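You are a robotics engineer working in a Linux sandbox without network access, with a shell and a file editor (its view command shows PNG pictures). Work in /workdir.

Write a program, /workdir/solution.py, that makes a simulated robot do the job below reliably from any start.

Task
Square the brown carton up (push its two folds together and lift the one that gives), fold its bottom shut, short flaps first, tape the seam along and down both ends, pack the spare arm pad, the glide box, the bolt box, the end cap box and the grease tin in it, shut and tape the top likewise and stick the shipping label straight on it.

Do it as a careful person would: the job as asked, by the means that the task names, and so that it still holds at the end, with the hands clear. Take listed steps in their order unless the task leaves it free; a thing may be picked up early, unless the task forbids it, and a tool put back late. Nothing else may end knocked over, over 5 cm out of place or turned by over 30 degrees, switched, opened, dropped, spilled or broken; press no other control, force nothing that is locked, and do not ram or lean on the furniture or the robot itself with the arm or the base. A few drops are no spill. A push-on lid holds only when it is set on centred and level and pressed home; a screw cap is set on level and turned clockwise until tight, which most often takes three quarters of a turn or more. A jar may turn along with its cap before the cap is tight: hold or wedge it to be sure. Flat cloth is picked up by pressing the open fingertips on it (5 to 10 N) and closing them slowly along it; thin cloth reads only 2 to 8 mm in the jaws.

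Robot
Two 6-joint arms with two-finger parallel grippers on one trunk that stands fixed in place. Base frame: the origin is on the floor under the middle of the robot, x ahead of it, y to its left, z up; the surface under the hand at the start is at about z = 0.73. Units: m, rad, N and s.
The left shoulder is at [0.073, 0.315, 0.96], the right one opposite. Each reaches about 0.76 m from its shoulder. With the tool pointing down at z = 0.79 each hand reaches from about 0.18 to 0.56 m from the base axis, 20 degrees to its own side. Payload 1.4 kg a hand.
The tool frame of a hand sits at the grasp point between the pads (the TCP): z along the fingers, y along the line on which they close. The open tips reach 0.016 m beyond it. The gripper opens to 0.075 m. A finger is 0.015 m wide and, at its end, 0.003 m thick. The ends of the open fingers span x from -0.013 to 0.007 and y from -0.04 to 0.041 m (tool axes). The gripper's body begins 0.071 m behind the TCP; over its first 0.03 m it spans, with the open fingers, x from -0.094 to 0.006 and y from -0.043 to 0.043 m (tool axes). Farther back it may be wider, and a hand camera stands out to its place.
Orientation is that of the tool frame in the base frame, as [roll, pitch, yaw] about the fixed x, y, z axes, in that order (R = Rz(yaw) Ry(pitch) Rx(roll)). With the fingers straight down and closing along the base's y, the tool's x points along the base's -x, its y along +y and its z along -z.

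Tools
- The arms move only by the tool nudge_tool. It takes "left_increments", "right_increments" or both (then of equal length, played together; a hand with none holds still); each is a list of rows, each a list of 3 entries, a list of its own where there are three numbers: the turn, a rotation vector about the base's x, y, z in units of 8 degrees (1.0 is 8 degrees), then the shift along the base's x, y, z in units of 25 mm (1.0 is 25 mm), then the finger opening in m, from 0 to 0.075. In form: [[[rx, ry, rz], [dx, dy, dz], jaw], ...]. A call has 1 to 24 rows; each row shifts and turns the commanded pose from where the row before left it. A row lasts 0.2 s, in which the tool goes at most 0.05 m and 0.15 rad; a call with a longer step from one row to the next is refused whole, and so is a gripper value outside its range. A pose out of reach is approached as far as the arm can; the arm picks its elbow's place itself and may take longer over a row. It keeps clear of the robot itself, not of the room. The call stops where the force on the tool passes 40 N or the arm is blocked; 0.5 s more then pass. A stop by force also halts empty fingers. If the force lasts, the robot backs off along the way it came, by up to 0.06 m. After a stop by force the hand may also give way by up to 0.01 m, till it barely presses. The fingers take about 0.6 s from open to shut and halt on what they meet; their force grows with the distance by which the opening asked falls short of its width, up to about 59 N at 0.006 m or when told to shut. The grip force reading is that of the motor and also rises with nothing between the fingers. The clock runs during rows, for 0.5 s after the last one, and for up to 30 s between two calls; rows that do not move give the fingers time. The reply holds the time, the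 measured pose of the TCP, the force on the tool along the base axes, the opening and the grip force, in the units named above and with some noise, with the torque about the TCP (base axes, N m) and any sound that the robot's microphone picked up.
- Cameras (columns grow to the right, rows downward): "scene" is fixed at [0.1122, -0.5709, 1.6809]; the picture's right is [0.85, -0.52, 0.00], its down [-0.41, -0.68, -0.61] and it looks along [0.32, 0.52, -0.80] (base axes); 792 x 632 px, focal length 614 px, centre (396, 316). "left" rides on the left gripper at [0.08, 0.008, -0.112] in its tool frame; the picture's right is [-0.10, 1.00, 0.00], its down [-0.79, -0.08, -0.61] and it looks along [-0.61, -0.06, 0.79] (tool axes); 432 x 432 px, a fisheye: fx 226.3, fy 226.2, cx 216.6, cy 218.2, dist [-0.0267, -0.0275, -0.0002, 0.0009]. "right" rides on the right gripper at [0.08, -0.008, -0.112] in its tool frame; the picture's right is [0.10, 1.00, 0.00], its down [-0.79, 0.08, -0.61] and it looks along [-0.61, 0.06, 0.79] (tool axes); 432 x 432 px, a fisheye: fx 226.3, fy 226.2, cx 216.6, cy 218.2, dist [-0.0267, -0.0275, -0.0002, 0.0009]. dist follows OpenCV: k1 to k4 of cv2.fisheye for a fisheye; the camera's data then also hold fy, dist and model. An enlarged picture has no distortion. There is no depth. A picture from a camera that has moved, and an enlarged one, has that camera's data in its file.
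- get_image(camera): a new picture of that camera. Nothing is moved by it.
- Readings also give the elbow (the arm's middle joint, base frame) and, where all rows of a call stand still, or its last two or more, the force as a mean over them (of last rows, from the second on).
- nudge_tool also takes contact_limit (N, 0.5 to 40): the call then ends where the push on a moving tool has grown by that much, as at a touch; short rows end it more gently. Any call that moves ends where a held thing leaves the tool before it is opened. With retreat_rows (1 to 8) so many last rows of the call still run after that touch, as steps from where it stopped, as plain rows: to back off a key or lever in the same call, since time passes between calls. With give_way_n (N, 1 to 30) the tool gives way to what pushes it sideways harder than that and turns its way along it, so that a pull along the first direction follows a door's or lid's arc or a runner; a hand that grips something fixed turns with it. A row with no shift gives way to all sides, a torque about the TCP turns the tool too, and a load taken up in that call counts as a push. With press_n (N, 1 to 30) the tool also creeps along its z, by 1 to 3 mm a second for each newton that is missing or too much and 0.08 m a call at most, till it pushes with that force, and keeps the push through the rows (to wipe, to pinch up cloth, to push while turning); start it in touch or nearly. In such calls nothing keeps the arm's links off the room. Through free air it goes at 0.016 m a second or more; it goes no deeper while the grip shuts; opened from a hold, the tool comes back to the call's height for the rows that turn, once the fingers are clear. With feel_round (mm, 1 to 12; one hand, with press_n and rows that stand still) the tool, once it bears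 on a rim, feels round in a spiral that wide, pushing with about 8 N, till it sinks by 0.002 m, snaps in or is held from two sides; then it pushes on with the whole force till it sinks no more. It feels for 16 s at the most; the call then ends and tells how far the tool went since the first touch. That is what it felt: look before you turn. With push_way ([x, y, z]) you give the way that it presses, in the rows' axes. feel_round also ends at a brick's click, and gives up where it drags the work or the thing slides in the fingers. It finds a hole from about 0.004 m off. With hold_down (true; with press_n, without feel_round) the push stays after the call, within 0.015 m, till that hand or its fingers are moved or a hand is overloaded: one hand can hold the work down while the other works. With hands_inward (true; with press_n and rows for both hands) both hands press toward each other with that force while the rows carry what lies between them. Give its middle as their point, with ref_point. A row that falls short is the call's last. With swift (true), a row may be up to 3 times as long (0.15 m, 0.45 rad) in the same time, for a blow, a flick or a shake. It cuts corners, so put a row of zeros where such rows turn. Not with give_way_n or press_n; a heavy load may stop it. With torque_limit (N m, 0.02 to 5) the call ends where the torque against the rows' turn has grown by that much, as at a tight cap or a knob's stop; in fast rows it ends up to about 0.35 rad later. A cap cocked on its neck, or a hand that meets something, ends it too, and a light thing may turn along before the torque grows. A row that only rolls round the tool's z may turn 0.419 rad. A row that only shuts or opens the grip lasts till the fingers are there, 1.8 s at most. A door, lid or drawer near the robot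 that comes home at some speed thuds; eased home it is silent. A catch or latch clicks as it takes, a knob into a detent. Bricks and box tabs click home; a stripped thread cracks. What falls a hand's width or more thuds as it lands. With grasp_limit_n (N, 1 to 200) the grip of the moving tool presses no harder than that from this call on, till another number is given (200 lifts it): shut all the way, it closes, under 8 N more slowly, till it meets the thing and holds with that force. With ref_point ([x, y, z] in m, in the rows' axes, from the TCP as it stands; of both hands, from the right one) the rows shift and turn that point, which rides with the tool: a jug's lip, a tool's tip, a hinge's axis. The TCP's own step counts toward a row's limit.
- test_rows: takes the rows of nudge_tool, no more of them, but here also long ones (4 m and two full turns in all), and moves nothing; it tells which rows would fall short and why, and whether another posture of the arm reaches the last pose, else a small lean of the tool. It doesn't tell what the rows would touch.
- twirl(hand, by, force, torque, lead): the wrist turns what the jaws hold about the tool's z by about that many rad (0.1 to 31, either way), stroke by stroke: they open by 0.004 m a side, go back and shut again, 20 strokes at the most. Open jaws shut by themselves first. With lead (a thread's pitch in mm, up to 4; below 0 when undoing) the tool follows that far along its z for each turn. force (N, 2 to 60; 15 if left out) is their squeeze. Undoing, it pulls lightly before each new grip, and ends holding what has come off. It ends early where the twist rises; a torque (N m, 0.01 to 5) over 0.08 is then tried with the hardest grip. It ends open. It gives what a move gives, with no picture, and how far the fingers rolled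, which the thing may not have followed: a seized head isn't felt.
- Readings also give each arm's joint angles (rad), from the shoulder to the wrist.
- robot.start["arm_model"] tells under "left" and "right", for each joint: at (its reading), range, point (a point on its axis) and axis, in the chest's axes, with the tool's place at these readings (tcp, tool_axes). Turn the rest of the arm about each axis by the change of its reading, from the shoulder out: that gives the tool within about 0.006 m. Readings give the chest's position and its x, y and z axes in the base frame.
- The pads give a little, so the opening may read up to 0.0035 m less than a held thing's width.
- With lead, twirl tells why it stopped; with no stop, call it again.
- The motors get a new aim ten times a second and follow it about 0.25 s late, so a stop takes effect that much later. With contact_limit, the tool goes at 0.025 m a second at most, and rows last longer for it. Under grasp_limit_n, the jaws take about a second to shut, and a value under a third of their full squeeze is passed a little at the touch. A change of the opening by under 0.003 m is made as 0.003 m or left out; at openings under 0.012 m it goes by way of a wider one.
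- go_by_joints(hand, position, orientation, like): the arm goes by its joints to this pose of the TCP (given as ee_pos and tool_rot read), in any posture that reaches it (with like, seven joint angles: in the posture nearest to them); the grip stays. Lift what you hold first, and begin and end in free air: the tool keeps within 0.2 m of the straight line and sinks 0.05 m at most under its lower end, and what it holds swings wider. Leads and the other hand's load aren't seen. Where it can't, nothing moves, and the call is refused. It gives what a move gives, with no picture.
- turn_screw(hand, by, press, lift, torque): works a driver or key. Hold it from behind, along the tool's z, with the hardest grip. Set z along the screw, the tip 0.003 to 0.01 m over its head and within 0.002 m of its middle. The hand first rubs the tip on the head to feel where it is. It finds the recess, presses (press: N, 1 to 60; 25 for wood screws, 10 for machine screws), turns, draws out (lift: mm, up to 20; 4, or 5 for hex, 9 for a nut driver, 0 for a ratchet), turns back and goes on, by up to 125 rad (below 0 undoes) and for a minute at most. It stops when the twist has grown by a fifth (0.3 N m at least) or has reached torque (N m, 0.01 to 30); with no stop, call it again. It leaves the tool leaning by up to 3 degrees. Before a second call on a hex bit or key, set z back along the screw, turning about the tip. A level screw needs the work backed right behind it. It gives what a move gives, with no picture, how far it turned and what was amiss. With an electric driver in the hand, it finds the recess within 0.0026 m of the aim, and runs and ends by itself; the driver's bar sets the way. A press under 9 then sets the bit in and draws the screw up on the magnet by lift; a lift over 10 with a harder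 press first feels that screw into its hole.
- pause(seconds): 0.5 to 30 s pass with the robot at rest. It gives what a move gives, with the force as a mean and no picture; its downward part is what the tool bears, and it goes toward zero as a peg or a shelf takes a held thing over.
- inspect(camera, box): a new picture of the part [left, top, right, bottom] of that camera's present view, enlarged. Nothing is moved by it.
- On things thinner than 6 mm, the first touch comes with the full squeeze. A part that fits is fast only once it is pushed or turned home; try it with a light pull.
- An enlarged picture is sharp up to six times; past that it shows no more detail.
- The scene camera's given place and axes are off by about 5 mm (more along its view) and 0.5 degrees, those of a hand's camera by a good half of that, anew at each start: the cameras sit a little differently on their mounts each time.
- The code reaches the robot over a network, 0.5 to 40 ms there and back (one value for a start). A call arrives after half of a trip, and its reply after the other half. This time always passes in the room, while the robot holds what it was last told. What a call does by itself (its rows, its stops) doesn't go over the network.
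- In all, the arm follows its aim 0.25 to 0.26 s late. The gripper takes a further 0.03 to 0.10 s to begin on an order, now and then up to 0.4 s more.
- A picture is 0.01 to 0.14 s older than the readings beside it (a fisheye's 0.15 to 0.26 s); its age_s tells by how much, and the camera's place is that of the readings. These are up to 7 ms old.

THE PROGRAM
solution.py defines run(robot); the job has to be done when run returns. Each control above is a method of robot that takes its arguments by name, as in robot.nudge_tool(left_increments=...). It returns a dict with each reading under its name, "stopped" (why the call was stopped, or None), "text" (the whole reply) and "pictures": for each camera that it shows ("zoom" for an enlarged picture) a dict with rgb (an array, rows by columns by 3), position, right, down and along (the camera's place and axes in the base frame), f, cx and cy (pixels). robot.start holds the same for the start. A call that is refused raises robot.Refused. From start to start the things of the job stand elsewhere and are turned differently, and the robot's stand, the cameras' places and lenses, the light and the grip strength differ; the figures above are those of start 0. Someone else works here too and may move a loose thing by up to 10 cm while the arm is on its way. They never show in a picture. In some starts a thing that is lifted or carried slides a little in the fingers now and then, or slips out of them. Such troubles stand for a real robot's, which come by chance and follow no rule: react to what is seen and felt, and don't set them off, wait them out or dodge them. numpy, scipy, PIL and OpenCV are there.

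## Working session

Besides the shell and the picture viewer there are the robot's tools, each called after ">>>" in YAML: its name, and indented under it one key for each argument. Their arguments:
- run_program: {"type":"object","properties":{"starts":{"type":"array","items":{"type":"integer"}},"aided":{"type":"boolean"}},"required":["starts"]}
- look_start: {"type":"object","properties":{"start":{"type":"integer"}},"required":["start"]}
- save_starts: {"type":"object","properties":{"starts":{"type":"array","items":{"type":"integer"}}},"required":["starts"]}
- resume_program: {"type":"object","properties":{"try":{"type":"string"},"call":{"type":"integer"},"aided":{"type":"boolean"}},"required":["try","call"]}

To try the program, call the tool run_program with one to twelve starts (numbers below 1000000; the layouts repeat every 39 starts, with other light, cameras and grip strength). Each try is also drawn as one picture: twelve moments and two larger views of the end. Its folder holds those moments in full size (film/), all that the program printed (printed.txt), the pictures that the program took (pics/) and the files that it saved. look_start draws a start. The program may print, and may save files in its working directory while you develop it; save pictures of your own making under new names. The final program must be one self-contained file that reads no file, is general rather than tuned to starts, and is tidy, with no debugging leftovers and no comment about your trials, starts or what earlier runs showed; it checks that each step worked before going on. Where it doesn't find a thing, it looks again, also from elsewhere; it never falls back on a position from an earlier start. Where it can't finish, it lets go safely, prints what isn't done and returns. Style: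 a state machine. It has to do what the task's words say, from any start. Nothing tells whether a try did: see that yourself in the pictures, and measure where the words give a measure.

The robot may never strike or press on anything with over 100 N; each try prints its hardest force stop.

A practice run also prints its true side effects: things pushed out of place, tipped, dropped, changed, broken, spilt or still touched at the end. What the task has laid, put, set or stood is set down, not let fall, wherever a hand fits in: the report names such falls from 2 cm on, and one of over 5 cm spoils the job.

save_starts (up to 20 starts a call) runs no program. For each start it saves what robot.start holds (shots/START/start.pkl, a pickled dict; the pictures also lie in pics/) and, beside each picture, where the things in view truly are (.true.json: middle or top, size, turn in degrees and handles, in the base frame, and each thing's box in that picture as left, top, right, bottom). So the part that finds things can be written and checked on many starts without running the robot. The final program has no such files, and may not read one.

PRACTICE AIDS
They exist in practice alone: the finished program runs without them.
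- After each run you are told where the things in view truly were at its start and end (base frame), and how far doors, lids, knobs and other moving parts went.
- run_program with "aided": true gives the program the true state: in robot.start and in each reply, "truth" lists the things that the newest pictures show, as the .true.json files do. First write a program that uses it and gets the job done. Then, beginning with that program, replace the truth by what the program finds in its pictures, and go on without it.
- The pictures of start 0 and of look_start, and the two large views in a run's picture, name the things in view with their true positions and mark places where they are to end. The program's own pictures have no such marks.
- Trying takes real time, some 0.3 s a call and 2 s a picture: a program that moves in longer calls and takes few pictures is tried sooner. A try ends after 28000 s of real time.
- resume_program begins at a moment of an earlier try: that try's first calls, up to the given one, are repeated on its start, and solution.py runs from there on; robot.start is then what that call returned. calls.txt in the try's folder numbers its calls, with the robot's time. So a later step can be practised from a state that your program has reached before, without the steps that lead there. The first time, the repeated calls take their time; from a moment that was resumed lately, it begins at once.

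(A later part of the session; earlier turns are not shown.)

```bash
cd /workdir && dev/g 105_start66 "== tape" 170 | awk '/== tape/{c++} c>=1' | grep -v haul | head -150
```

```text
247 == tape t=347
251 find met [0.42 0.42] gun at 0.328 -0.442 0.771 45 err 3.1 -1.7 0.4 mm -0.1 deg
256 find met [0.32 0.32] gun at 0.330 -0.439 0.772 45 err 4.7 1.0 1.4 mm 0.6 deg
257    down r dp [ 1 -1 2] F [ 0.2 0.3 -1.3] jaw 74.5
265 held met [0.59] moved [-0.6 -0.4 1. ] turned [ 0.7 -0.5 -0.5] gun at 0.614 -0.113 1.034 -22 err 2.6 1.7 0.4 mm 0.6 deg
265 carton met [0.67] at 0.430 -0.003 58 open 89 flaps 54/90/52/87 err [-0.1 1. 0.8] -0.1 tilt 0 open 88.1 bot 53/91/53/89
272 held met [0.52] moved [ 0.4 0.1 -1. ] turned [-0.4 0.5 -0.1] gun at 0.612 -0.114 1.032 -35 err 2.3 -0.3 0.1 mm -9.8 deg
272 carton met [0.59] at 0.431 -0.002 58 open 89 flaps 91/90/91/90 err [-0.9 0.5 0.9] -0.1 tilt 0 open 87.9 bot 90/91/90/90
278    ! nudge_tool {'heard': 'rip'}
279    ! nudge_tool {'heard': 'rip'}
281    ! nudge_tool {'heard': 'rip'}
287    ! nudge_tool {'heard': 'rip'}
291    ! nudge_tool {'heard': 'rip'}
293    ! nudge_tool {'heard': 'rip'}
294    ! nudge_tool {'heard': 'rip'}
296    ! nudge_tool {'heard': 'rip'}
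298    ! nudge_tool {'heard': 'rip'}
304 held met [0.45] moved [-0.1 -0.3 2.2] turned [ 0.2 0.5 -0.5] gun at 0.454 -0.017 1.077 -40 err 0.1 -0.7 -2.0 mm -5.4 deg
304 carton met [0.55] at 0.431 -0.002 58 open 89 flaps 91/90/91/90 err [0.2 1.1 0.8] -0.3 tilt 0 open 87.9 bot 90/91/90/90
307    ! nudge_tool {'heard': 'rip'}
308    ! nudge_tool {'heard': 'rip'}
311    ! nudge_tool {'heard': 'rip'}
313    ! nudge_tool {'heard': 'rip'}
315    ! nudge_tool {'heard': 'rip'}
317    ! nudge_tool {'heard': 'rip'}
324    ! nudge_tool {'heard': 'rip'}
325    ! nudge_tool {'heard': 'rip'}
328    ! nudge_tool {'heard': 'rip'}
332    ! nudge_tool {'heard': 'snap'}
332 taped near rrr seam rrrrrrrrrrrr far rrrs
336 == lay_gun t=460
340 held met [0.35 0.32 0.33 0.07 0.06] moved [-0.7 1. 2.2] turned [-0. 0.9 0.6] gun at 0.324 -0.442 0.818 45 err 2.8 1.0 1.2 mm 1.2 deg
343    set r dp [1 1 4] F [ 0.6 0.4 -0.9] jaw 21.8
347 find met [0.36 0.36] gun at 0.326 -0.443 0.772 44 err 3.4 1.4 1.5 mm -0.0 deg
349 carton met [0.61] at 0.437 0.002 63 open 89 flaps 91/90/91/90 err [-0.8 1.7 0.9] 0.1 tilt 0 open 87.9 bot 90/91/90/90
349 == turn_over t=478
353 carton met [0.60] at 0.438 0.001 62 open 89 flaps 91/90/91/90 err [0.1 0.8 0.6] -0.9 tilt -0 open 87.9 bot 90/91/90/90
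364 lean met [0.12 0.08 0.14 0.19 0.19 0.17 0.14 0.14 0.49 0.50 0.41 0.19] leans [134.00 122.63 100.87 85.73 72.48 58.19 50.30 29.99 2.55 3.01 3.71 14.70] best 3.01 at [-
364    up l dp [ -2 -10 6] F [-5.8 -5.4 0.5] jaw 0.0
364    up r dp [-3 6 -1] F [4.5 3.7 1.7] jaw 0.0
365    up T[0.412 -0.013 0.869] a[0.06 0.01 1.00] b-129 tilt -2 open 87.9 bot 90/90/90/90 F [-6 -5 0] [5 4 2]
367    down l dp [ -2 -10 12] F [-4.5 -6.1 0.4] jaw 0.0
367    down r dp [-3 6 1] F [5.1 4.6 1. ] jaw 0.0
372 carton met [0.39 0.32 0.38 0.31] at 0.415 -0.011 51 open 89 flaps 0/-0/-0/-0 err [1.7 2.3 0.7] -0.0 tilt -0 open 87.9 bot 90/90/90/90
372 carton met [0.52] at 0.415 -0.012 50 open 92 flaps 1/-1/0/-0 err [1.6 0.8 0.7] -1.2 tilt -0 open 87.9 bot 90/90/90/90
372 == fetch_board t=516
375 find met [0.61 0.61] order board at 0.551 0.344 0.730 -0 err 0.7 2.2 0.0 mm -0.2 deg
375 find met [0.49] spare arm pad at 0.646 0.345 0.742 -90 err 0.5 2.9 -0.7 mm -0.3 deg
375 find met [0.66] glide box at 0.433 0.386 0.742 89 err -2.6 4.4 -0.3 mm -0.9 deg
375 find met [0.56] bolt box at 0.527 0.391 0.742 86 err -3.5 3.7 -0.2 mm -3.7 deg
375 find met [0.92] end cap box at 0.433 0.291 0.742 -1 err -2.3 4.4 -0.1 mm -0.8 deg
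375 find met [0.87] grease tin at 0.536 0.298 0.742 -0 err -4.3 5.3 -0.2 mm 89.8 deg
379 carton met [0.74] at 0.414 -0.013 50 open 92 flaps 1/-1/-0/0 err [ 0.3 -0. 0.7] -0.5 tilt 0 open 87.9 bot 90/90/90/90
393 carton met [0.55] at 0.374 0.041 52 open 92 flaps 1/1/0/1 err [2. 1.3 0.7] -0.9 tilt 0 open 87.9 bot 90/90/90/90
397 find met [0.60 0.60] order board at 0.551 0.343 0.731 0 err -0.0 0.9 0.9 mm 0.6 deg
397 find met [0.50] spare arm pad at 0.647 0.343 0.742 -90 err 0.9 0.9 -0.6 mm -0.0 deg
397 find met [0.69] glide box at 0.435 0.383 0.741 90 err -0.3 1.6 -1.2 mm -0.2 deg
397 find met [0.84] bolt box at 0.530 0.388 0.741 88 err -0.7 0.6 -0.8 mm -1.5 deg
397 find met [0.64] end cap box at 0.436 0.288 0.742 -1 err 0.3 1.2 -0.4 mm -0.6 deg
397 find met [0.66] grease tin at 0.541 0.293 0.742 0 err 0.4 0.2 -0.4 mm -89.5 deg
411 find met [0.79 0.79] order board at 0.446 0.340 0.731 -1 err 0.4 0.5 0.5 mm 0.1 deg
411 find met [0.47] spare arm pad at 0.542 0.337 0.742 -92 err 0.4 -0.1 -0.1 mm -0.5 deg
411 find met [0.65] glide box at 0.332 0.384 0.741 89 err 0.4 1.6 -0.9 mm -0.1 deg
411 find met [0.87] bolt box at 0.428 0.386 0.741 89 err 0.7 1.4 -1.2 mm 0.0 deg
411 find met [0.78] end cap box at 0.330 0.288 0.742 -2 err -0.4 1.2 -0.4 mm -0.7 deg
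411 find met [0.77] grease tin at 0.436 0.290 0.741 -1 err 0.4 0.4 -0.6 mm 90.0 deg
411 == pack t=569
415 find met [0.54] spare arm pad at 0.544 0.336 0.742 -92 err 1.9 -0.8 -0.9 mm -0.5 deg
419 find met [0.45 0.45] spare arm pad at 0.546 0.338 0.741 -92 err 4.0 0.2 -1.3 mm -0.5 deg
420    down l dp [ 3 -2 1] F [ 0. 0.3 -0.8] jaw 75.0
428 held met [0.80] moved [-0.6 1. 1.9] turned [-0. 1. -0.] spare arm pad at 0.411 0.053 0.949 -38 err 3.6 1.4 -1.5 mm -0.6 deg
428 carton met [0.75] at 0.372 0.040 54 open 92 flaps 2/-1/-1/1 err [-0.2 0.8 0.9] 0.2 tilt 0 open 87.9 bot 90/90/90/90
436    set l dp [-1 1 1] F [ 0.6 -0.4 -1.2] jaw 49.8
440 packed met 0.57 spare arm pad at 0.408 0.059 0.738 -35 err 4.3 2.1 0.7 mm -0.1 deg
440 == pack t=612
443 find met [0.86] glide box at 0.334 0.383 0.741 89 err 2.6 1.1 -0.9 mm 0.2 deg
447 find met [0.86] glide box at 0.334 0.382 0.741 89 err 2.6 -0.2 -1.2 mm -0.1 deg
448    down l dp [ 0 0 -1] F [ 0. -0.1 -0. ] jaw 74.8
454 held met [0.88] moved [0.6 1. 1.3] turned [-0.1 -0.3 0.2] glide box at 0.355 0.010 0.931 -37 err 3.3 3.0 1.2 mm -0.4 deg
454 carton met [0.56] at 0.374 0.041 54 open 92 flaps 3/-0/-3/1 err [-0.4 0.6 0.9] -0.0 tilt 0 open 87.9 bot 90/90/90/90
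462    set l dp [-2 1 3] F [-0. 0.2 0.1] jaw 49.4
466 packed met 0.58 glide box at 0.355 0.008 0.738 -37 err 2.6 2.8 1.2 mm -0.5 deg
466 == pack t=650
469 find met [0.83] bolt box at 0.430 0.384 0.741 89 err 3.2 -0.2 -0.6 mm 0.3 deg
474 find met [0.83] bolt box at 0.430 0.382 0.741 89 err 3.7 -2.3 -0.8 mm -0.2 deg
475    down l dp [1 0 1] F [-0.1 -0. -0.3] jaw 75.0
483 held met [0.76] moved [-1.1 0.9 2.1] turned [-0.1 -0.5 0.1] bolt box at 0.397 0.065 0.935 -36 err 3.2 0.2 0.1 mm -0.2 deg
483 carton met [0.69] at 0.370 0.034 53 open 92 flaps -1/-0/-1/1 err [-0.8 -0. 0.9] -0.4 tilt -0 open 87.9 bot 90/90/90/90
491    set l dp [-1 1 3] F [ 0.2 -0.1 -0.9] jaw 39.5
495 packed met 0.47 bolt box at 0.390 0.062 0.762 -37 err 2.2 3.4 0.9 mm 0.1 deg
495 == pack t=692
498 find met [0.73] end cap box at 0.333 0.288 0.742 -1 err 2.2 1.3 -0.5 mm -0.1 deg
503 find met [0.76] end cap box at 0.332 0.289 0.741 -1 err 1.3 1.6 -0.6 mm 0.2 deg
504    down l dp [-1 1 1] F [ 0.1 -0.3 -1. ] jaw 75.0
511 held met [0.71] moved [-0. 0.4 1.1] turned [ 0. -0.1 0. ] end cap box at 0.348 0.005 0.938 -37 err 2.5 1.5 0.7 mm -0.2 deg
511 carton met [0.60] at 0.370 0.035 53 open 92 flaps 0/-0/-2/1 err [-0.6 0.5 1. ] -0.1 tilt 0 open 87.9 bot 90/90/90/90
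519    set l dp [0 0 3] F [ 0.1 -0.1 -0.9] jaw 39.1
523 packed met 0.71 end cap box at 0.351 0.008 0.776 -37 err 2.9 2.7 1.1 mm -0.6 deg
523 == pack t=730
526 find met [0.58] grease tin at 0.438 0.293 0.741 -1 err 2.5 3.8 -0.6 mm 90.0 deg
531 find met [0.64] grease tin at 0.438 0.293 0.741 -1 err 2.1 3.1 -0.7 mm 89.9 deg
532    down l dp [3 2 1] F [-0.1 -0.4 -0.2] jaw 75.0
539 held met [0.81] moved [-1.9 0.5 2.9] turned [-0.1 -1.1 -0. ] grease tin at 0.394 0.061 0.939 9 err 4.6 -0.6 -1.2 mm 89.8 deg
539 carton met [0.66] at 0.370 0.034 53 open 92 flaps -1/0/-1/1 err [-0.4 0.4 0.9] -0.4 tilt -0 open 87.9 bot 90/90/90/90
547    set l dp [ 1 -1 2] F [-0. 0. -1.2] jaw 50.8
551 packed met 0.66 grease tin at 0.393 0.062 0.792 8 err 1.1 2.5 0.8 mm 89.9 deg
551 == return_board t=766
553 find met [0.84 0.84] order board at 0.446 0.342 0.732 -1 err 0.5 2.7 1.9 mm -0.2 deg
556 find met [0.65 0.65] order board at 0.448 0.339 0.729 -1 err 1.9 -0.6 -0.8 mm 0.3 deg
566 find met [0.59 0.61] order board at 0.549 0.343 0.730 -1 err 0.3 -1.0 -0.3 mm -0.2 deg
570 carton met [0.71] at 0.371 0.034 53 open 92 flaps -1/0/-2/1 err [0.3 0.3 0.6] -0.2 tilt 0 open 87.9 bot 90/90/90/90
586 carton met [0.64] at 0.458 -0.045 50 open 92 flaps -1/-0/-4/0 err [2. 1. 0.7] -1.1 tilt 0 open 87.9 bot 90/90/90/90
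586 == fold_short t=806
590 carton met [0.48] at 0.459 -0.048 51 open 93 flaps -1/-1/-3/0 err [ 2.6 -2.2 0.7] -0.0 tilt -0 open 87.9 bot 90/90/90/90
593    stroke 18 18 tips 16 14 reach 60 69 T[0.456 -0.046 0.782] b-129 tilt -0 open 87.9 bot 90/90/90/90 top -2/13/-2/14 F [ 1 -1 1] [-3 2 -1]
595    stroke 45 45 tips 44 36 reach 58 60 T[0.456 -0.046 0.782] b-129 tilt -0 open 87.9 bot 90/90/90/90 top -2/35/-2/40 F [ 2 -2 -2] [-3 3 -3]
597    stroke 75 75 tips 75 69 reach 54 61 T[0.456 -0.046 0.782] b-129 tilt -0 open 87.9 bot 90/90/90/90 top -2/66/-2/69 F [ 1 0 -2] [-1 2 -4]
599    stroke 110 110 tips 112 107 reach 54 59 T[0.456 -0.046 0.782] b-129 tilt 0 open 87.9 bot 90/90/90/90 top -2/106/-2/108 F [ 1 2 -3] [ 1 0 -3]
601    stroke 140 140 tips 136 134 reach 57 52 T[0.456 -0.046 0.782] b-129 tilt -0 open 87.9 bot 90/90/90/90 top -2/130/-2/133 F [-1 2 -2] [ 1 -2 -2]
603    bend 149 145 T[0.456 -0.046 0.783] b-129 tilt 0 open 87.9 bot 90/90/90/90 top -2/141/-2/147 F [-1 2 -1] [ 1 -2 -2]
605    bend 153 146 T[0.456 -0.046 0.782] b-129 tilt 0 open 87.9 bot 90/90/90/90 top -2/141/-2/151 F [-2 2 0] [ 2 -2 -2]
607    held T[0.456 -0.046 0.783] b-129 tilt 0 open 87.9 bot 90/90/90/90 top -2/141/-2/152 F [-2 2 0] [ 2 -2 -2]
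616 carton met [0.58] at 0.456 -0.046 51 open 93 flaps 0/92/-2/87 err [ 0.9 -0.6 1. ] -0.2 tilt -0 open 87.9 bot 90/90/90/90 top -2/86/-2/93
616 long flap was -1.78 got [-1.9] met [0.74 0.74]
616 long flap was 0.35 got [0.4] met [0.69 0.69]
616 == fold_long t=870
620 carton met [0.64] at 0.455 -0.045 50 open 93 flaps -1/92/-3/87 err [-0.7 1.4 0.8] -0.6 tilt -0 open 87.9 bot 90/90/90/90 top -2/86/-2/93
623    stroke 16 10 tips 18 8 reach 70 49 T[0.457 -0.045 0.782] b-127 tilt -0 open 88.0 bot 90/90/90/90 top 9/86/13/93 F [-5 -3 1] [3 4 0]
625    stroke 34 10 tips 31 9 reach 69 49 T[0.457 -0.045 0.782] b-127 tilt -0 open 88.0 bot 90/90/90/90 top 9/86/26/93 F [-4 -4 -2] [3 3 0]
629    stroke 30 16 tips 29 14 reach 52 71 T[0.456 -0.045 0.782] b-127 tilt -0 open 88.2 bot 90/90/90/90 top 14/86/22/93 F [-4 -4 -3] [3 4 0]
631    stroke 30 50 tips 29 48 reach 52 64 T[0.456 -0.045 0.782] b-127 tilt -0 open 88.6 bot 90/90/90/90 top 46/88/22/93 F [-4 -2 -2] [ 3 3 -2]
635    stroke 32 48 tips 30 48 reach 69 64 T[0.456 -0.045 0.782] b-127 tilt -0 open 88.6 bot 90/90/90/90 top 46/88/25/93 F [-5 -4 -1] [ 2 2 -1]
637    stroke 50 52 tips 50 52 reach 68 63 T[0.456 -0.045 0.782] b-127 tilt -0 open 88.6 bot 90/90/90/90 top 48/88/45/93 F [-3 -3 -3] [ 2 2 -2]
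639    stroke 70 70 tips 78 72 reach 65 62 T[0.456 -0.045 0.782] b-127 tilt -0 open 88.6 bot 90/90/90/90 top 67/89/74/93 F [-2 -1 -3] [ 1 0 -3]
641    stroke 90 90 tips 94 94 reach 64 62 T[0.456 -0.045 0.782] b-127 tilt -0 open 88.6 bot 90/90/90/90 top 90/90/90/93 F [ 0 -1 -6] [ 0 -1 -3]
650 carton met [0.72] at 0.456 -0.044 52 open 92 flaps 54/92/54/86 err [0.1 0.6 1.1] -0.7 tilt 0 open 88.6 bot 90/90/90/90 top 53/88/53/93
650 long flap was 53.53 got [53.4] met [0.81 0.82]
650 long flap was 54.36 got [53.7] met [0.77 0.78]
650 == tape t=913
654 find met [0.40 0.40] gun at 0.325 -0.445 0.772 43 err 3.0 -1.0 0.6 mm -0.6 deg
659 find met [0.35 0.35] gun at 0.326 -0.445 0.772 44 err 3.5 -1.1 1.0 mm -0.2 deg
660    down r dp [-1 -2 3] F [ 1.8 0.9 -4.3] jaw 74.8
669 held met [0.57] moved [ 2.1 -0.4 0.5] turned [ 0.5 1.2 -0.8] gun at 0.625 -0.170 0.948 -58 err 2.2 0.9 -0.8 mm -6.8 deg
669 carton met [0.73] at 0.456 -0.045 52 open 92 flaps 55/92/53/86 err [0.2 0.1 0.8] -0.4 tilt -0 open 88.6 bot 90/90/90/90 top 53/88/53/93
676 held met [0.55] moved [ 0.3 -0. -1.1] turned [ 0.1 0. -0.2] gun at 0.624 -0.171 0.946 -60 err 1.3 -0.2 -0.6 mm -5.4 deg
676 carton met [0.67] at 0.455 -0.044 53 open 92 flaps 91/90/91/90 err [-1.1 1. 0.7] -0.3 tilt 0 open 88.6 bot 90/90/90/90 top 90/90/90/93
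681    ! nudge_tool {'heard': 'rip'}
683    ! nudge_tool {'heard': 'rip'}
685    ! nudge_tool {'heard': 'rip'}
691    ! nudge_tool {'heard': 'rip'}
```

View /workdir/runs/105_start66/film.png

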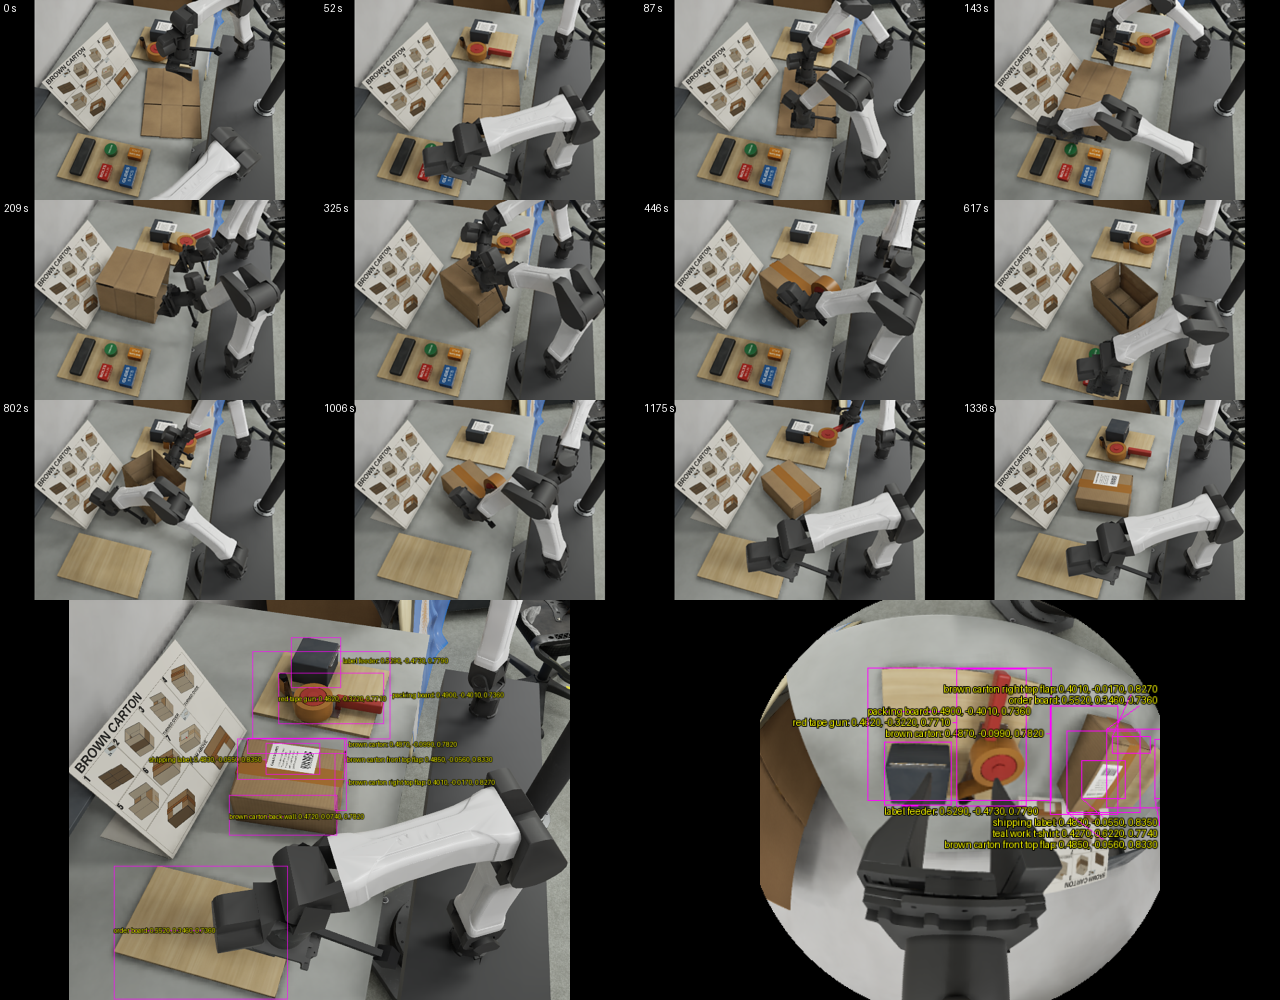

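```bash
cd /workdir && dev/g 105_start66 "== tape" 170 | awk '$1>=676' | grep -v "haul\|'rip'" | head -50; grep -h "taped" runs/10[45]*/log.txt | awk '{$1="";print}' | sort | uniq -c; dev/g 105_start64 "== squeeze" 190 | head -40
```

```text
676 held met [0.55] moved [ 0.3 -0. -1.1] turned [ 0.1 0. -0.2] gun at 0.624 -0.171 0.946 -60 err 1.3 -0.2 -0.6 mm -5.4 deg
676 carton met [0.67] at 0.455 -0.044 53 open 92 flaps 91/90/91/90 err [-1.1 1. 0.7] -0.3 tilt 0 open 88.6 bot 90/90/90/90 top 90/90/90/93
708 held met [0.43 0.45 0.43 0.19 0.05] moved [-0.2 -0. -0.4] turned [ 0.1 -1.1 -0.1] gun at 0.478 -0.060 0.993 -39 err -0.2 -0.5 -0.8 mm 4.9 deg
708 carton met [0.63] at 0.456 -0.044 52 open 92 flaps 92/90/92/90 err [0.3 0.8 0.7] -0.3 tilt 0 open 88.6 bot 90/90/90/90 top 90/91/90/93
733    ! nudge_tool {'heard': 'snap, rip'}
735    ! nudge_tool {'heard': 'snap'}
735 taped near rrr seam rrrrrrrrrrrr far rrsrs
740    TROUBLE tape the tape didn't stick all the way T[0.455 -0.044 0.782] b-127 tilt -0 open 88.5 bot 90/90/90/90 top 90/91/90/93 F [ 1 -1 -1] [ 2 0 -3]
740 == recover t=1027
748 carton met [0.71] at 0.454 -0.044 53 open 92 flaps 90/90/91/90 err [-0.6 -0.2 0.7] -0.2 tilt -0 open 88.5 bot 90/90/90/90 top 90/91/90/93
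748 == lay_gun t=1038
751 held met [0.37 0.39 0.08 0.35 0.04] moved [-0.7 0.5 1.1] turned [-0.2 -7.8 0.5] gun at 0.322 -0.441 0.809 45 err 3.6 0.1 2.2 mm 0.4 deg
755    set r dp [-1 6 4] F [ 0.8 0. -3. ] jaw 21.8
759 find met [0.35 0.35] gun at 0.328 -0.436 0.772 44 err 2.9 0.6 1.2 mm -0.4 deg
761 carton met [0.65] at 0.455 -0.044 53 open 92 flaps 89/90/91/90 err [-0.3 0. 0.7] -0.1 tilt -0 open 88.5 bot 90/90/90/90 top 90/91/90/93
761 == tape t=1054
765 find met [0.34 0.34] gun at 0.329 -0.437 0.772 45 err 4.3 0.4 0.7 mm -0.2 deg
770 find met [0.30 0.30] gun at 0.330 -0.436 0.772 45 err 4.6 1.3 1.0 mm 0.2 deg
771    down r dp [ 3 -1 3] F [ 0.1 -0.3 -1.3] jaw 74.8
780 held met [0.60] moved [-0.4 -0.8 1. ] turned [ 0.4 -5.9 -0.6] gun at 0.626 -0.164 0.950 32 err 2.6 1.4 -0.6 mm -4.3 deg
780 carton met [0.63] at 0.455 -0.043 53 open 92 flaps 90/90/91/90 err [-0.2 0.3 0.7] -0.0 tilt 0 open 88.5 bot 90/90/90/90 top 90/91/90/93
787 held met [0.51] moved [ 0.3 0.2 -1.4] turned [-0.2 -0. -0. ] gun at 0.626 -0.164 0.951 30 err 1.7 -0.3 -0.7 mm -5.5 deg
787 carton met [0.42 0.42] at 0.453 -0.041 52 open 92 flaps 89/90/90/90 err [-2.7 2.5 0.6] -0.5 tilt 0 open 88.5 bot 90/90/90/90 top 90/91/90/93
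819 held met [0.39 0.39 0.37 0.16 0.08] moved [ 0. -0.1 1.4] turned [-0. 0.3 -0.4] gun at 0.477 -0.062 0.994 -49 err 0.7 -0.8 -0.2 mm -4.1 deg
819 carton met [0.51] at 0.457 -0.043 53 open 92 flaps 90/90/91/90 err [1. 0.9 0.7] -0.3 tilt 0 open 88.5 bot 90/90/90/90 top 90/91/90/93
844    ! nudge_tool {'heard': 'snap, rip'}
847    ! nudge_tool {'heard': 'snap'}
847 taped near rrr seam rrrrrrrrrrrr far rrrsrs
851 == lay_gun t=1166
855 held met [0.36 0.36 0.34 0.08 0.06] moved [-1. 1.1 -0.2] turned [-0.1 -0.7 0.6] gun at 0.324 -0.444 0.822 45 err 2.2 1.0 1.7 mm 0.3 deg
859    set r dp [1 0 5] F [ 1.2 0.6 -1.1] jaw 21.8
863 find met [0.36 0.36] gun at 0.327 -0.443 0.772 45 err 3.1 1.3 1.3 mm 0.4 deg
865 carton met [0.60] at 0.456 -0.042 52 open 92 flaps 89/90/91/90 err [-0.1 1.7 0.7] -0.3 tilt 0 open 88.5 bot 90/90/90/90 top 90/91/90/93
865 == turn_carton t=1184
869 carton met [0.52] at 0.456 -0.042 52 open 92 flaps 88/90/91/90 err [-0.3 1.8 0.6] -0.5 tilt 0 open 88.5 bot 90/90/90/90 top 90/91/90/93
886 carton met [0.34 0.34] at 0.477 -0.012 92 open 92 flaps 90/90/93/90 err [1.5 2.8 0.6] -1.9 tilt 0 open 88.5 bot 90/90/90/90 top 90/91/90/93
890 carton met [0.49] at 0.477 -0.012 93 open 92 flaps 92/90/92/90 err [1.4 2.9 0.6] -0.2 tilt 0 open 88.5 bot 90/90/90/90 top 90/91/90/93
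902 carton met [0.41 0.39] at 0.477 -0.011 92 open 92 flaps 93/90/93/91 err [1.7 2.8 0.6] -1.5 tilt 0 open 88.5 bot 90/90/90/90 top 90/90/90/93
903 == return_gun t=1228
905 find met [0.35 0.35] gun at 0.323 -0.443 0.771 45 err -0.8 1.3 0.1 mm 0.5 deg
908 find met [0.45 0.45] gun at 0.325 -0.446 0.770 45 err 1.0 -2.1 -1.2 mm 0.6 deg
913 find met [0.39 0.39] gun at 0.325 -0.446 0.769 45 err 1.0 -1.9 -1.6 mm 0.4 deg
914    down r dp [ 0 -2 -1] F [0.1 0.8 2.2] jaw 75.0
921 held met [0.64] moved [ 0.3 0.8 -3.3] turned [0.3 0.8 0.2] gun at 0.449 -0.323 0.825 -0 err -0.7 0.8 -0.1 mm -0.1 deg
925    set r dp [ 2 -1 2] F [ 0.5 0.1 -2.9] jaw 21.8
929 find met [0.55] gun at 0.455 -0.322 0.771 0 err -1.3 1.2 0.4 mm 0.2 deg
929 == draw_label t=1264
932 find met [0.63] label at 0.495 -0.472 0.816 -3 err -1.8 0.6 -0.5 mm -0.1 deg
938    pinch slope 36 r dp [ 7 -4 8] F [-0.1 0. -1.7] jaw 0.2
942 == lay_label t=1284
      3  taped near rrr seam rrrrrrrrrrr far rrrs
      3  taped near rrr seam rrrrrrrrrrr far rrrsrs
     13  taped near rrr seam rrrrrrrrrrrr far rrrs
      4  taped near rrr seam rrrrrrrrrrrr far rrrsrs
      5  taped near rrr seam rrrrrrrrrrrr far rrrsrsrs
      1  taped near rrr seam rrrrrrrrrrrr far rrrsrsrsrsrs
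      1  taped near rrr seam rrrrrrrrrrrr far rrsrs
      1  taped near rrr seam rrrrrrrrrrrrr far rrrsrsrsrsrs
      1  taped near srrr seam rrrrrrrrrrrr far rrrsrs
65 == squeeze t=94
69 carton met [0.49] at 0.559 0.088 -7 open 2 flaps 0/-0/0/0 err [ 0.7 2.8 -0.1] 0.5 tilt 0 open 2.0 bot 0/0/0/-0 top ?/0/0/-0
76 clamp left [-25.9 125.9 0.1] right [ -28.9 -288.7 7. ] floor -1.13 over 8.12 span 414.61
78 clamp left [-25.9 125.7 0.2] right [ -30. -288.6 9.7] floor -1.13 over 10.86 span 414.24
80    f4 nearer 1.2 T[0.550 0.005 0.737] a[0.99 -0.13 -0.00] b-7 tilt -0 open 2.0 bot 0/0/0/-0 top ?/0/0/-0 F [ 0 -5 -7] [1 4 1]
82    f7 nearer 1.1 T[0.550 0.005 0.737] a[0.99 -0.13 -0.00] b-7 tilt -0 open 2.0 bot 0/0/0/-0 top ?/0/0/-0 F [ 0 -8 -7] [1 7 1]
84    f7 nearer 1.6 T[0.550 0.006 0.744] a[0.99 -0.12 -0.00] b-7 tilt -2 open 2.0 bot 0/0/0/-0 top ?/0/0/-0 F [ 0 -8 -7] [1 7 2]
86    f10 nearer 2.1 T[0.551 0.006 0.745] a[0.99 -0.12 0.00] b-7 tilt -2 open 2.0 bot 0/0/0/-0 top ?/0/0/-0 F [ -1 -11 -6] [ 1 10 2]
88    f13 nearer 2.6 T[0.550 0.006 0.745] a[0.99 -0.12 -0.00] b-7 tilt -0 open 7.7 bot 0/0/0/-0 top ?/0/0/-0 F [ -2 -14 -6] [ 1 13 2]
90    f16 nearer 2.4 T[0.551 0.006 0.745] a[0.99 -0.13 -0.00] b-7 tilt 0 open 7.9 bot 0/0/0/-0 top ?/0/0/-0 F [ -2 -17 -6] [ 2 16 2]
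92    f20 nearer 2.3 T[0.551 0.006 0.746] a[0.99 -0.13 -0.00] b-7 tilt -0 open 8.1 bot 0/0/0/-0 top ?/0/0/-0 F [ -2 -20 -5] [ 2 20 1]
96    gave nearer 16.9 T[0.556 0.019 0.781] a[0.99 -0.12 0.00] b-7 tilt 0 open 33.9 bot 0/0/0/-0 top ?/0/0/-0 F [ 0 -7 -5] [0 7 1]
99    upright T[0.562 0.080 0.821] a[0.99 -0.14 -0.01] b-8 tilt -1 open 85.3 bot 0/0/0/-0 top ?/0/0/-0 F [ 1 -3 -6] [0 1 0]
100    ! nudge_tool {'stopped': 'stopped in row 5 (right hand): the force on the tool passed its limit at 40 N (the readings are from after the stop); the commanded pose is now the measured 
101    TROUBLE squeeze stopped in row 5 (right hand): the force on the tool passed its limit at 40 N (the readings are from after the stop); the commanded pose is now the measured one T[0.56
101 == recover t=132
107    ! nudge_tool {'heard': 'thud'}
114 carton met [0.84 0.84 0.82 0.27 0.31] at 0.548 0.084 -4 open 21 flaps 0/-0/0/0 err [-0.2 7.1 -4.1] -3.7 tilt 13 open 69.2 bot 0/-0/0/0 top ?/-0/0/-0
114 == square_up t=149
118 carton met [0.51] at 0.550 0.082 -4 open 22 flaps 0/-0/0/1 err [2.6 0.8 1. ] 0.1 tilt 0 open 21.7 bot 0/-0/0/0 top ?/-0/0/-0
128    ninety T[0.548 0.081 0.820] a[1.00 -0.06 0.00] b-4 tilt 1 open 87.9 bot 0/-0/0/0 top ?/0/0/-0 F [ 1 0 -4] [ 0 1 -2]
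133 carton met [0.59] at 0.545 0.026 1 open 88 flaps 0/-0/0/1 err [ 0.3 3.2 -0.8] 0.4 tilt 1 open 88.6 bot 0/-0/0/0 top ?/0/0/-0
135    shifted T[0.551 0.023 0.818] a[1.00 0.06 -0.00] b4 tilt 0 open 92.5 bot 0/-0/0/0 top ?/0/0/-0 F [ 0 -2 3] [ 0 4 -8]
138    alone T[0.547 0.031 0.818] a[1.00 0.07 0.00] b4 tilt 0 open 96.4 bot 1/-0/0/0 F [0 0 0] [ 0 1 -5]
140    114 T[0.537 0.063 0.806] a[1.00 0.06 0.00] b4 tilt 0 open 121.2 bot 1/-0/0/0 F [0 0 0] [ 0 -1 -3]
142    over T[0.536 0.080 0.794] a[1.00 0.07 0.00] b4 tilt -0 open 135.0 bot 1/-0/0/0 F [0 0 0] [ 1 0 -2]
147 carton met [0.29 0.39 0.73 0.53] at 0.545 0.013 5 open 85 flaps -0/-1/0/1 err [-1. 1.5 0.2] 0.4 tilt 0 open 84.9 bot 1/-0/0/0
147 == stand_up t=191
151 carton met [0.59] at 0.549 0.008 4 open 84 flaps 1/-0/1/1 err [ 2.2 -2.3 0.4] -0.1 tilt -0 open 84.1 bot 1/-0/0/0
158    pinch l dp [ 3 -1 2] F [ 0.2 -0.2 -1.2] jaw 3.0
158    pinch r dp [1 0 1] F [-0.3 0. 0.3] jaw 3.0
159    carried l dp [ 4 0 -2] F [-0.9 0.1 1.1] jaw 3.0
159    carried r dp [ 0 -2 -1] F [-0.5 0. 1.1] jaw 3.0
160    carried T[0.446 0.016 0.889] a[0.65 -0.00 -0.76] b-0 tilt -0 open 89.8 bot 1/1/0/1 F [-1 0 1] [0 0 1]
167    carried l dp [5 0 3] F [-0.6 -0.2 -1. ] jaw 2.8
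167    carried r dp [3 1 8] F [-0.3 0. -1.1] jaw 3.0
168    carried T[0.422 0.010 0.869] a[0.02 -0.00 -1.00] b56 tilt -1 open 89.2 bot 1/-1/0/1 F [-1 0 -1] [ 0 0 -1]
173 carton met [0.67] at 0.424 0.013 57 open 89 flaps 1/0/0/0 err [0.7 1.6 0.9] 0.8 tilt -0 open 89.1 bot 1/-1/0/1
173 == fold_short t=235
177 carton met [0.66] at 0.424 0.010 57 open 89 flaps 1/-0/0/-0 err [ 0.3 -1.4 0.9] 0.5 tilt -0 open 89.1 bot 1/-1/0/1
```

```bash
cd /workdir && grep -n "def tape" src/job.py; sed -n '/def tape(self)/,/def lay_gun/p' src/job.py
```

```text
613:    def tape(self):
    def tape(self):
        """Holds the long flaps shut and runs the gun up one end, along the seam and down the other end."""
        arms, eyes, gun = self.arms, self.eyes, self.arms['right']
        self.slide(self.station(), 2.5)
        self.park('left')
        self.take('right', 'gun', [TAPING_GRIP])
        centre, steer, wall, top = eyes.carton.centre(), np.zeros(3), END + ROLLER_RADIUS, LID + ROLLER_RADIUS
        # The play of the wrist lets the roller stray sideways as the gun swings over. A further pass runs a little aside.
        aside = (-0.0035, -0.0075, 0.0005)[self.tries['tape'] % 3]

        def aim(y, z, pitch):
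            return rolling(centre @ shift(steer + (aside - 0.025 * y) * X), y, z, pitch) @ inv(gun.held.pose)

        def look():
            views = eyes.overlook(centre[:3, 3], 0.35) + eyes.look(*HANDS)
            if not eyes.find_held('right', views):
                raise Trouble("can't make out how the gun sits in the jaws")
            if inv(gun.held.pose)[2, 3] > TAPING_GRIP[2, 3] + 0.012:
                raise Trouble('the gun has slid in the jaws')
            gun.point = apply(gun.held.pose, ROLLER)
            return eyes.find_carton(views, flaps=0.05).centre()

        def roll(stations, push=(0, 0), hold=None):
            """Steers the roller through stations (y, z, pitch) with a push (y, z). Returns what was heard, a letter
            for each sound: the tape rips (r) off its roll every 20 mm as it sticks, and snaps (s) where it is cut."""
            force, extra, sounds = np.linalg.norm(push), 0.0, []
            way = vec(0, *push) / max(force, 1)
            along = np.eye(3) - np.outer(way, way)
            for y, z, pitch in stations:
                pushes = dict(right=(force + extra) * centre[:3, :3] @ way, **(dict(left=centre[:3, 1:3] @ hold) if hold else {}))
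                arms.move({**{h: arms[h].goal for h in pushes}, 'right': aim(y, z, pitch)}, 0.012, pushes=pushes, rest=1)
                sounds.append(''.join(word[0] for word in re.findall('rip|snap', arms.heard())))
                off = apply(inv(centre), arms.tip('right')) - (aside - 0.025 * y, y, z)
                note('  roll', to=(round(y * 1000), round(z * 1000)), off=(off * 1000).round().astype(int), steer=(steer * 1000).round().astype(int), F=centre[:3, :3].T @ arms.force('right'), extra=float(extra), heard=arms.heard())  # dev
                true_roller(centre)  # dev
                if np.abs(along @ off).max() > 0.025:
                    raise Trouble('the roller left the seam')
                steer[:] = np.clip(along @ (steer - 0.5 * off), -0.025, 0.025)
                silent = len(sounds) >= 3 and not any(sounds[-3:])
                extra = np.clip(extra + 0.5 * (force - arms.force('right') @ centre[:3, :3] @ way) + 1.5 * silent, -1, 0.5 * force)
            return ''.join(sounds)

        self.travel(dict(left=raised(on_both_flaps(centre, 52)[0], 0.035), right=aim(-wall - 0.035, 0.02, 88)), dict(left=0.072))
        centre = look()
        arms.move(dict(left=raised(on_both_flaps(centre, 52)[0], 0.025)))
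        arms.settle('left')
        angles = np.arange(48, 93, 4)
        poses, jaws = zip(*(on_both_flaps(centre, a) for a in angles))
        arms.play(dict(left=poses), dict(left=jaws), dict(left=-np.outer(np.interp(angles, (52, 90), (0, 13)), Z)))
        self.expect(flaps=np.full(4, np.pi / 2))
        centre = look()
        arms.move(dict(right=aim(-wall - 0.01, 0.003, 88)))
        arms.settle('right')
        near = roll([(-wall, 0.003, 88)], (3, 0), (-1.5, -13))
        near += roll([(-wall, z, 88) for z in (0.003, 0.012, 0.021, 0.03, 0.037, 0.042)], (6, 0), (-3, -13))
        near += roll([(-wall - 0.002, 0.043, 88)], hold=(0, -13))
        seam = roll([(-wall - 0.002, top, 87), (-END - 0.003, top + 0.005, 85), (-0.112, top + 0.003, 83)])
        seam += roll([(-0.112, top, 82)], (0, -4))
        seam += roll([(y, top, 82) for y in np.linspace(-0.112, -0.002, 12)], (0, -8))
        arms.move(dict(left=shift(0.02 * centre[:3, 1] + 0.03 * Z) @ arms['left'].goal), pushes=dict(left=0 * Z))
        arms.move(dict(left=brace(centre, 0.03)), jaws=dict(left=0))
        centre = look()
        arms.move(dict(left=brace(centre, 0.003)), 0.01)
        arms.stay(2, pushes=dict(left=-12 * Z))
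        seam += roll([(y, top, np.interp(y, (0, 0.12), (78, 44))) for y in np.linspace(0.008, 0.108, 11)], (0, -8))
        seam += roll([(0.108, top + 0.002, 46)])
        # Hanging past the end, the gun leans out in the play of the wrist.
        wall -= 0.006
        far = roll([(END + 0.006, top + 0.003, 42), (wall + 0.011, LID + 0.002, 40), (wall + 0.009, 0.041, 39), (wall + 0.001, 0.04, 38)])
        far += roll([(wall, 0.04, 38)], (-3, 0), (1.5, -15))
        far += roll(np.linspace((wall, 0.04, 38), (wall, 0.0, 41), 6), (-6, 0), (3, -17))
        for pitch in range(45, 75, 4):
            if not far.endswith('s'):
                far += roll([(wall, 0.0, pitch)], (-5, 0))
        note('taped', near=near, seam=seam, far=far)  # dev
        arms.move(dict(left=arms['left'].goal, right=aim(wall + 0.026, 0.015, 52)), 0.012, pushes=dict(left=-12 * Z, right=0 * Z))
        arms.move(dict(left=brace(centre, 0.04)), pushes=dict(left=0 * Z))
        self.park('left')
        arms.move(dict(right=aim(wall + 0.016, 0.11, 55)))
        self.stuck |= {pattern for pattern, sounds in (('r{3}$', near), ('^r{11,}$', seam), ('^r{3}', far)) if re.search(pattern, sounds)}
        if len(self.stuck) == 3:
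            self.done.add(f'tape the {self.end()}')
        elif self.tries['tape'] < RETRIES:
            raise Trouble("the tape didn't stick all the way")
        return 'lay_gun'

    def lay_gun(self):
```

```bash
cd /workdir && sed -n '/def squeeze(self)/,/def stand_up/p' src/job.py
```

```text
    def squeeze(self):
        """Pushes the folds together till the carton gives, and lifts the right one."""
        arms, spots = self.arms, dict(left=LEFT_FOLD + 0.008, right=RIGHT_FOLD - 0.01)
        place = self.go_to_carton({h: self.at_fold(h, self.eyes.carton.place, spots[h], 0.035) for h in HANDS}, SHUT).place
        floor = self.touch_down(place, spots)['right'][2]

        def at(hand):
            return apply(inv(place), arms.tip(hand))

        # Only a push on the lower edge of the upper layer opens the carton: any higher or lower just tilts it.
        aim = floor + 0.015
        for _ in range(8):
            arms.move(dict(right=[self.at_fold('right', place, RIGHT_FOLD - out, aim) for out in (0.013, 0.008)]), 0.005,
                      pushes=dict(right=0 * Z))
            arms.move(dict(right=self.at_fold('right', place, RIGHT_FOLD + 0.009, aim)), 0.005)
            too_high = at('right')[2] - floor - 0.0106
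            note('clamp', left=at('left') * 1000, right=at('right') * 1000, floor=floor * 1000, over=(at('right')[2] - floor) * 1000, span=(at('left') - at('right'))[1] * 1000)  # dev
            if abs(too_high) < 0.0013:
                break
            aim -= 0.8 * too_high
        stop, grip, across = at('left'), at('right'), place[:3, 1]

        def press(force, openings, step=0.008):
            """Lifts the right fold under a push, and tells how much nearer the hands are than that push explains."""
            rights = [self.at_fold('right', place, *(grip + right_fold(a) + 0.00033 * force * Y)[1:]) for a in openings]
            arms.move(dict(left=self.at_fold('left', place, stop[1] - 0.00033 * force, stop[2] - 0.003), right=rights), step,
                      pushes=dict(left=-3 * Z - force * across, right=force * across))
            return np.linalg.norm(stop - grip) - np.linalg.norm(at('left') - at('right')) - 0.0008 * force

        most = 20 + 3 * self.tries['squeeze']
        for force, opening in [(4, 2), (7, 3), (7, 11)] + [(force, 11) for force in np.linspace(10, most, most // 3 - 2)]:
            nearer = press(force, [opening])
            peek('f%d nearer %.1f' % (force, nearer * 1000))  # dev
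            if nearer > 0.012:
                raise Trouble('a fingertip slipped off its fold')
        for force, opening in ((12, 16), (10, 22), (7, 35)):
            nearer = press(force, [opening])
        peek('gave nearer %.1f' % (nearer * 1000))  # dev
        if nearer > 0.009:
            press(4, (40, 45, 50), 0.012)
            press(2, range(55, 86, 5), 0.012)
            peek('upright')  # dev
        press(0, range(80 if nearer > 0.009 else 30, 15, -5), 0.016)
        arms.ease_off(*HANDS)
        arms.move(dict(left=raised(arms.pose('left'), 0.04), right=shift(0.04 * Z - 0.015 * across) @ arms.pose('right')))
        guesses = [self.eyes.carton._replace(opening=a * DEG) for a in (4, 20)]
        if self.look_at_carton(*HANDS, guesses=guesses, opening=0.1).opening < 10 * DEG:
            raise Trouble("the carton didn't give")
        return 'square_up'

    def square_up(self):
        """Lifts the right fold till the carton is square, and on past that, so that it stays open."""
        arms, carton = self.arms, self.eyes.carton
        right, start = arms['right'], max(carton.opening / DEG - 5, 12)

        def held(place, opening, out=0.0):
            return right.eased(lambda lean: cradle(place, opening, lean, out), range(14, 60, 2))

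        goals = dict(left=self.at_fold('left', carton.place, LEFT_FOLD + 0.008, 0.035), right=raised(held(carton.place, start, 0.02), 0.02))
        place = self.go_to_carton(goals, dict(left=0, right=CRADLE_JAW), opening=0.05).place
        stop = self.touch_down(place, dict(left=LEFT_FOLD + 0.008))['left']
        arms.move(dict(right=held(place, start, 0.02)), 0.015)
        arms.move(dict(right=held(place, start, -0.005)), 0.01)
        place, across = place @ shift(0, stop[1] - LEFT_FOLD - 0.006, 0), place[:3, 1]
        arms.play(dict(right=[held(place, a) for a in np.arange(start + 3, 62, 4)]), pushes=dict(right=3 * across))
        arms.play(dict(right=[held(place, a) for a in range(62, 91, 4)]), pushes=dict(right=1.5 * across - 2 * Z))
        peek('ninety')  # dev
        arms.move(dict(left=self.at_fold('left', place, LEFT_FOLD + 0.006, 0.018), right=held(place, 90)), 0.008,
                  pushes=dict(left=0 * Z, right=1.5 * across - Z))
        place = self.tube_place(place)
        arms.move(dict(left=self.at_fold('left', place, LEFT_FOLD + 0.004, 0.018), right=held(place, 90)), 0.012,
                  pushes=dict(left=-2.5 * across, right=2 * across - Z))
        self.expect(place=place, opening=np.pi / 2)
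        carton = self.look_at_carton(*HANDS, opening=0.15)
        if carton.opening < 70 * DEG:
            raise Trouble('the right fold slipped out of the hand')
        place = carton.place
        arms.play(dict(right=[held(place, a) for a in range(91, 96)]), pushes=dict(right=2 * across - 6 * Z))
        peek('shifted')  # dev
        arms.move(dict(left=self.at_fold('left', place, LEFT_FOLD + 0.06, 0.05)), pushes=dict(left=0 * Z))
        self.park('left')
        peek('alone')  # dev
        arms.play(dict(right=[held(place, a) for a in range(99, 115, 3)]), pushes=dict(right=across - 6 * Z))
        peek('114')  # dev
        arms.play(dict(right=[held(place, a) for a in range(116, 135, 3)]), pushes=dict(right=-2 * Z), rest=10)
        peek('over')  # dev
        arms.play(dict(right=[raised(held(place, a), 0.006) for a in range(131, 110, -4)]), pushes=dict(right=0 * Z), rest=0)
        arms.move(dict(right=right.above(held(place, 111), 0.06)), 0.015)
        guesses = [self.eyes.carton._replace(opening=a * DEG) for a in (25, 50, 75, 100)]
        if not 60 * DEG < self.look_at_carton(*HANDS, guesses=guesses, opening=0.15).opening < 115 * DEG:
            raise Trouble("the carton doesn't stay square")
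        self.done.add('square the carton up')
        return 'stand_up'

    def stand_up(self):
```

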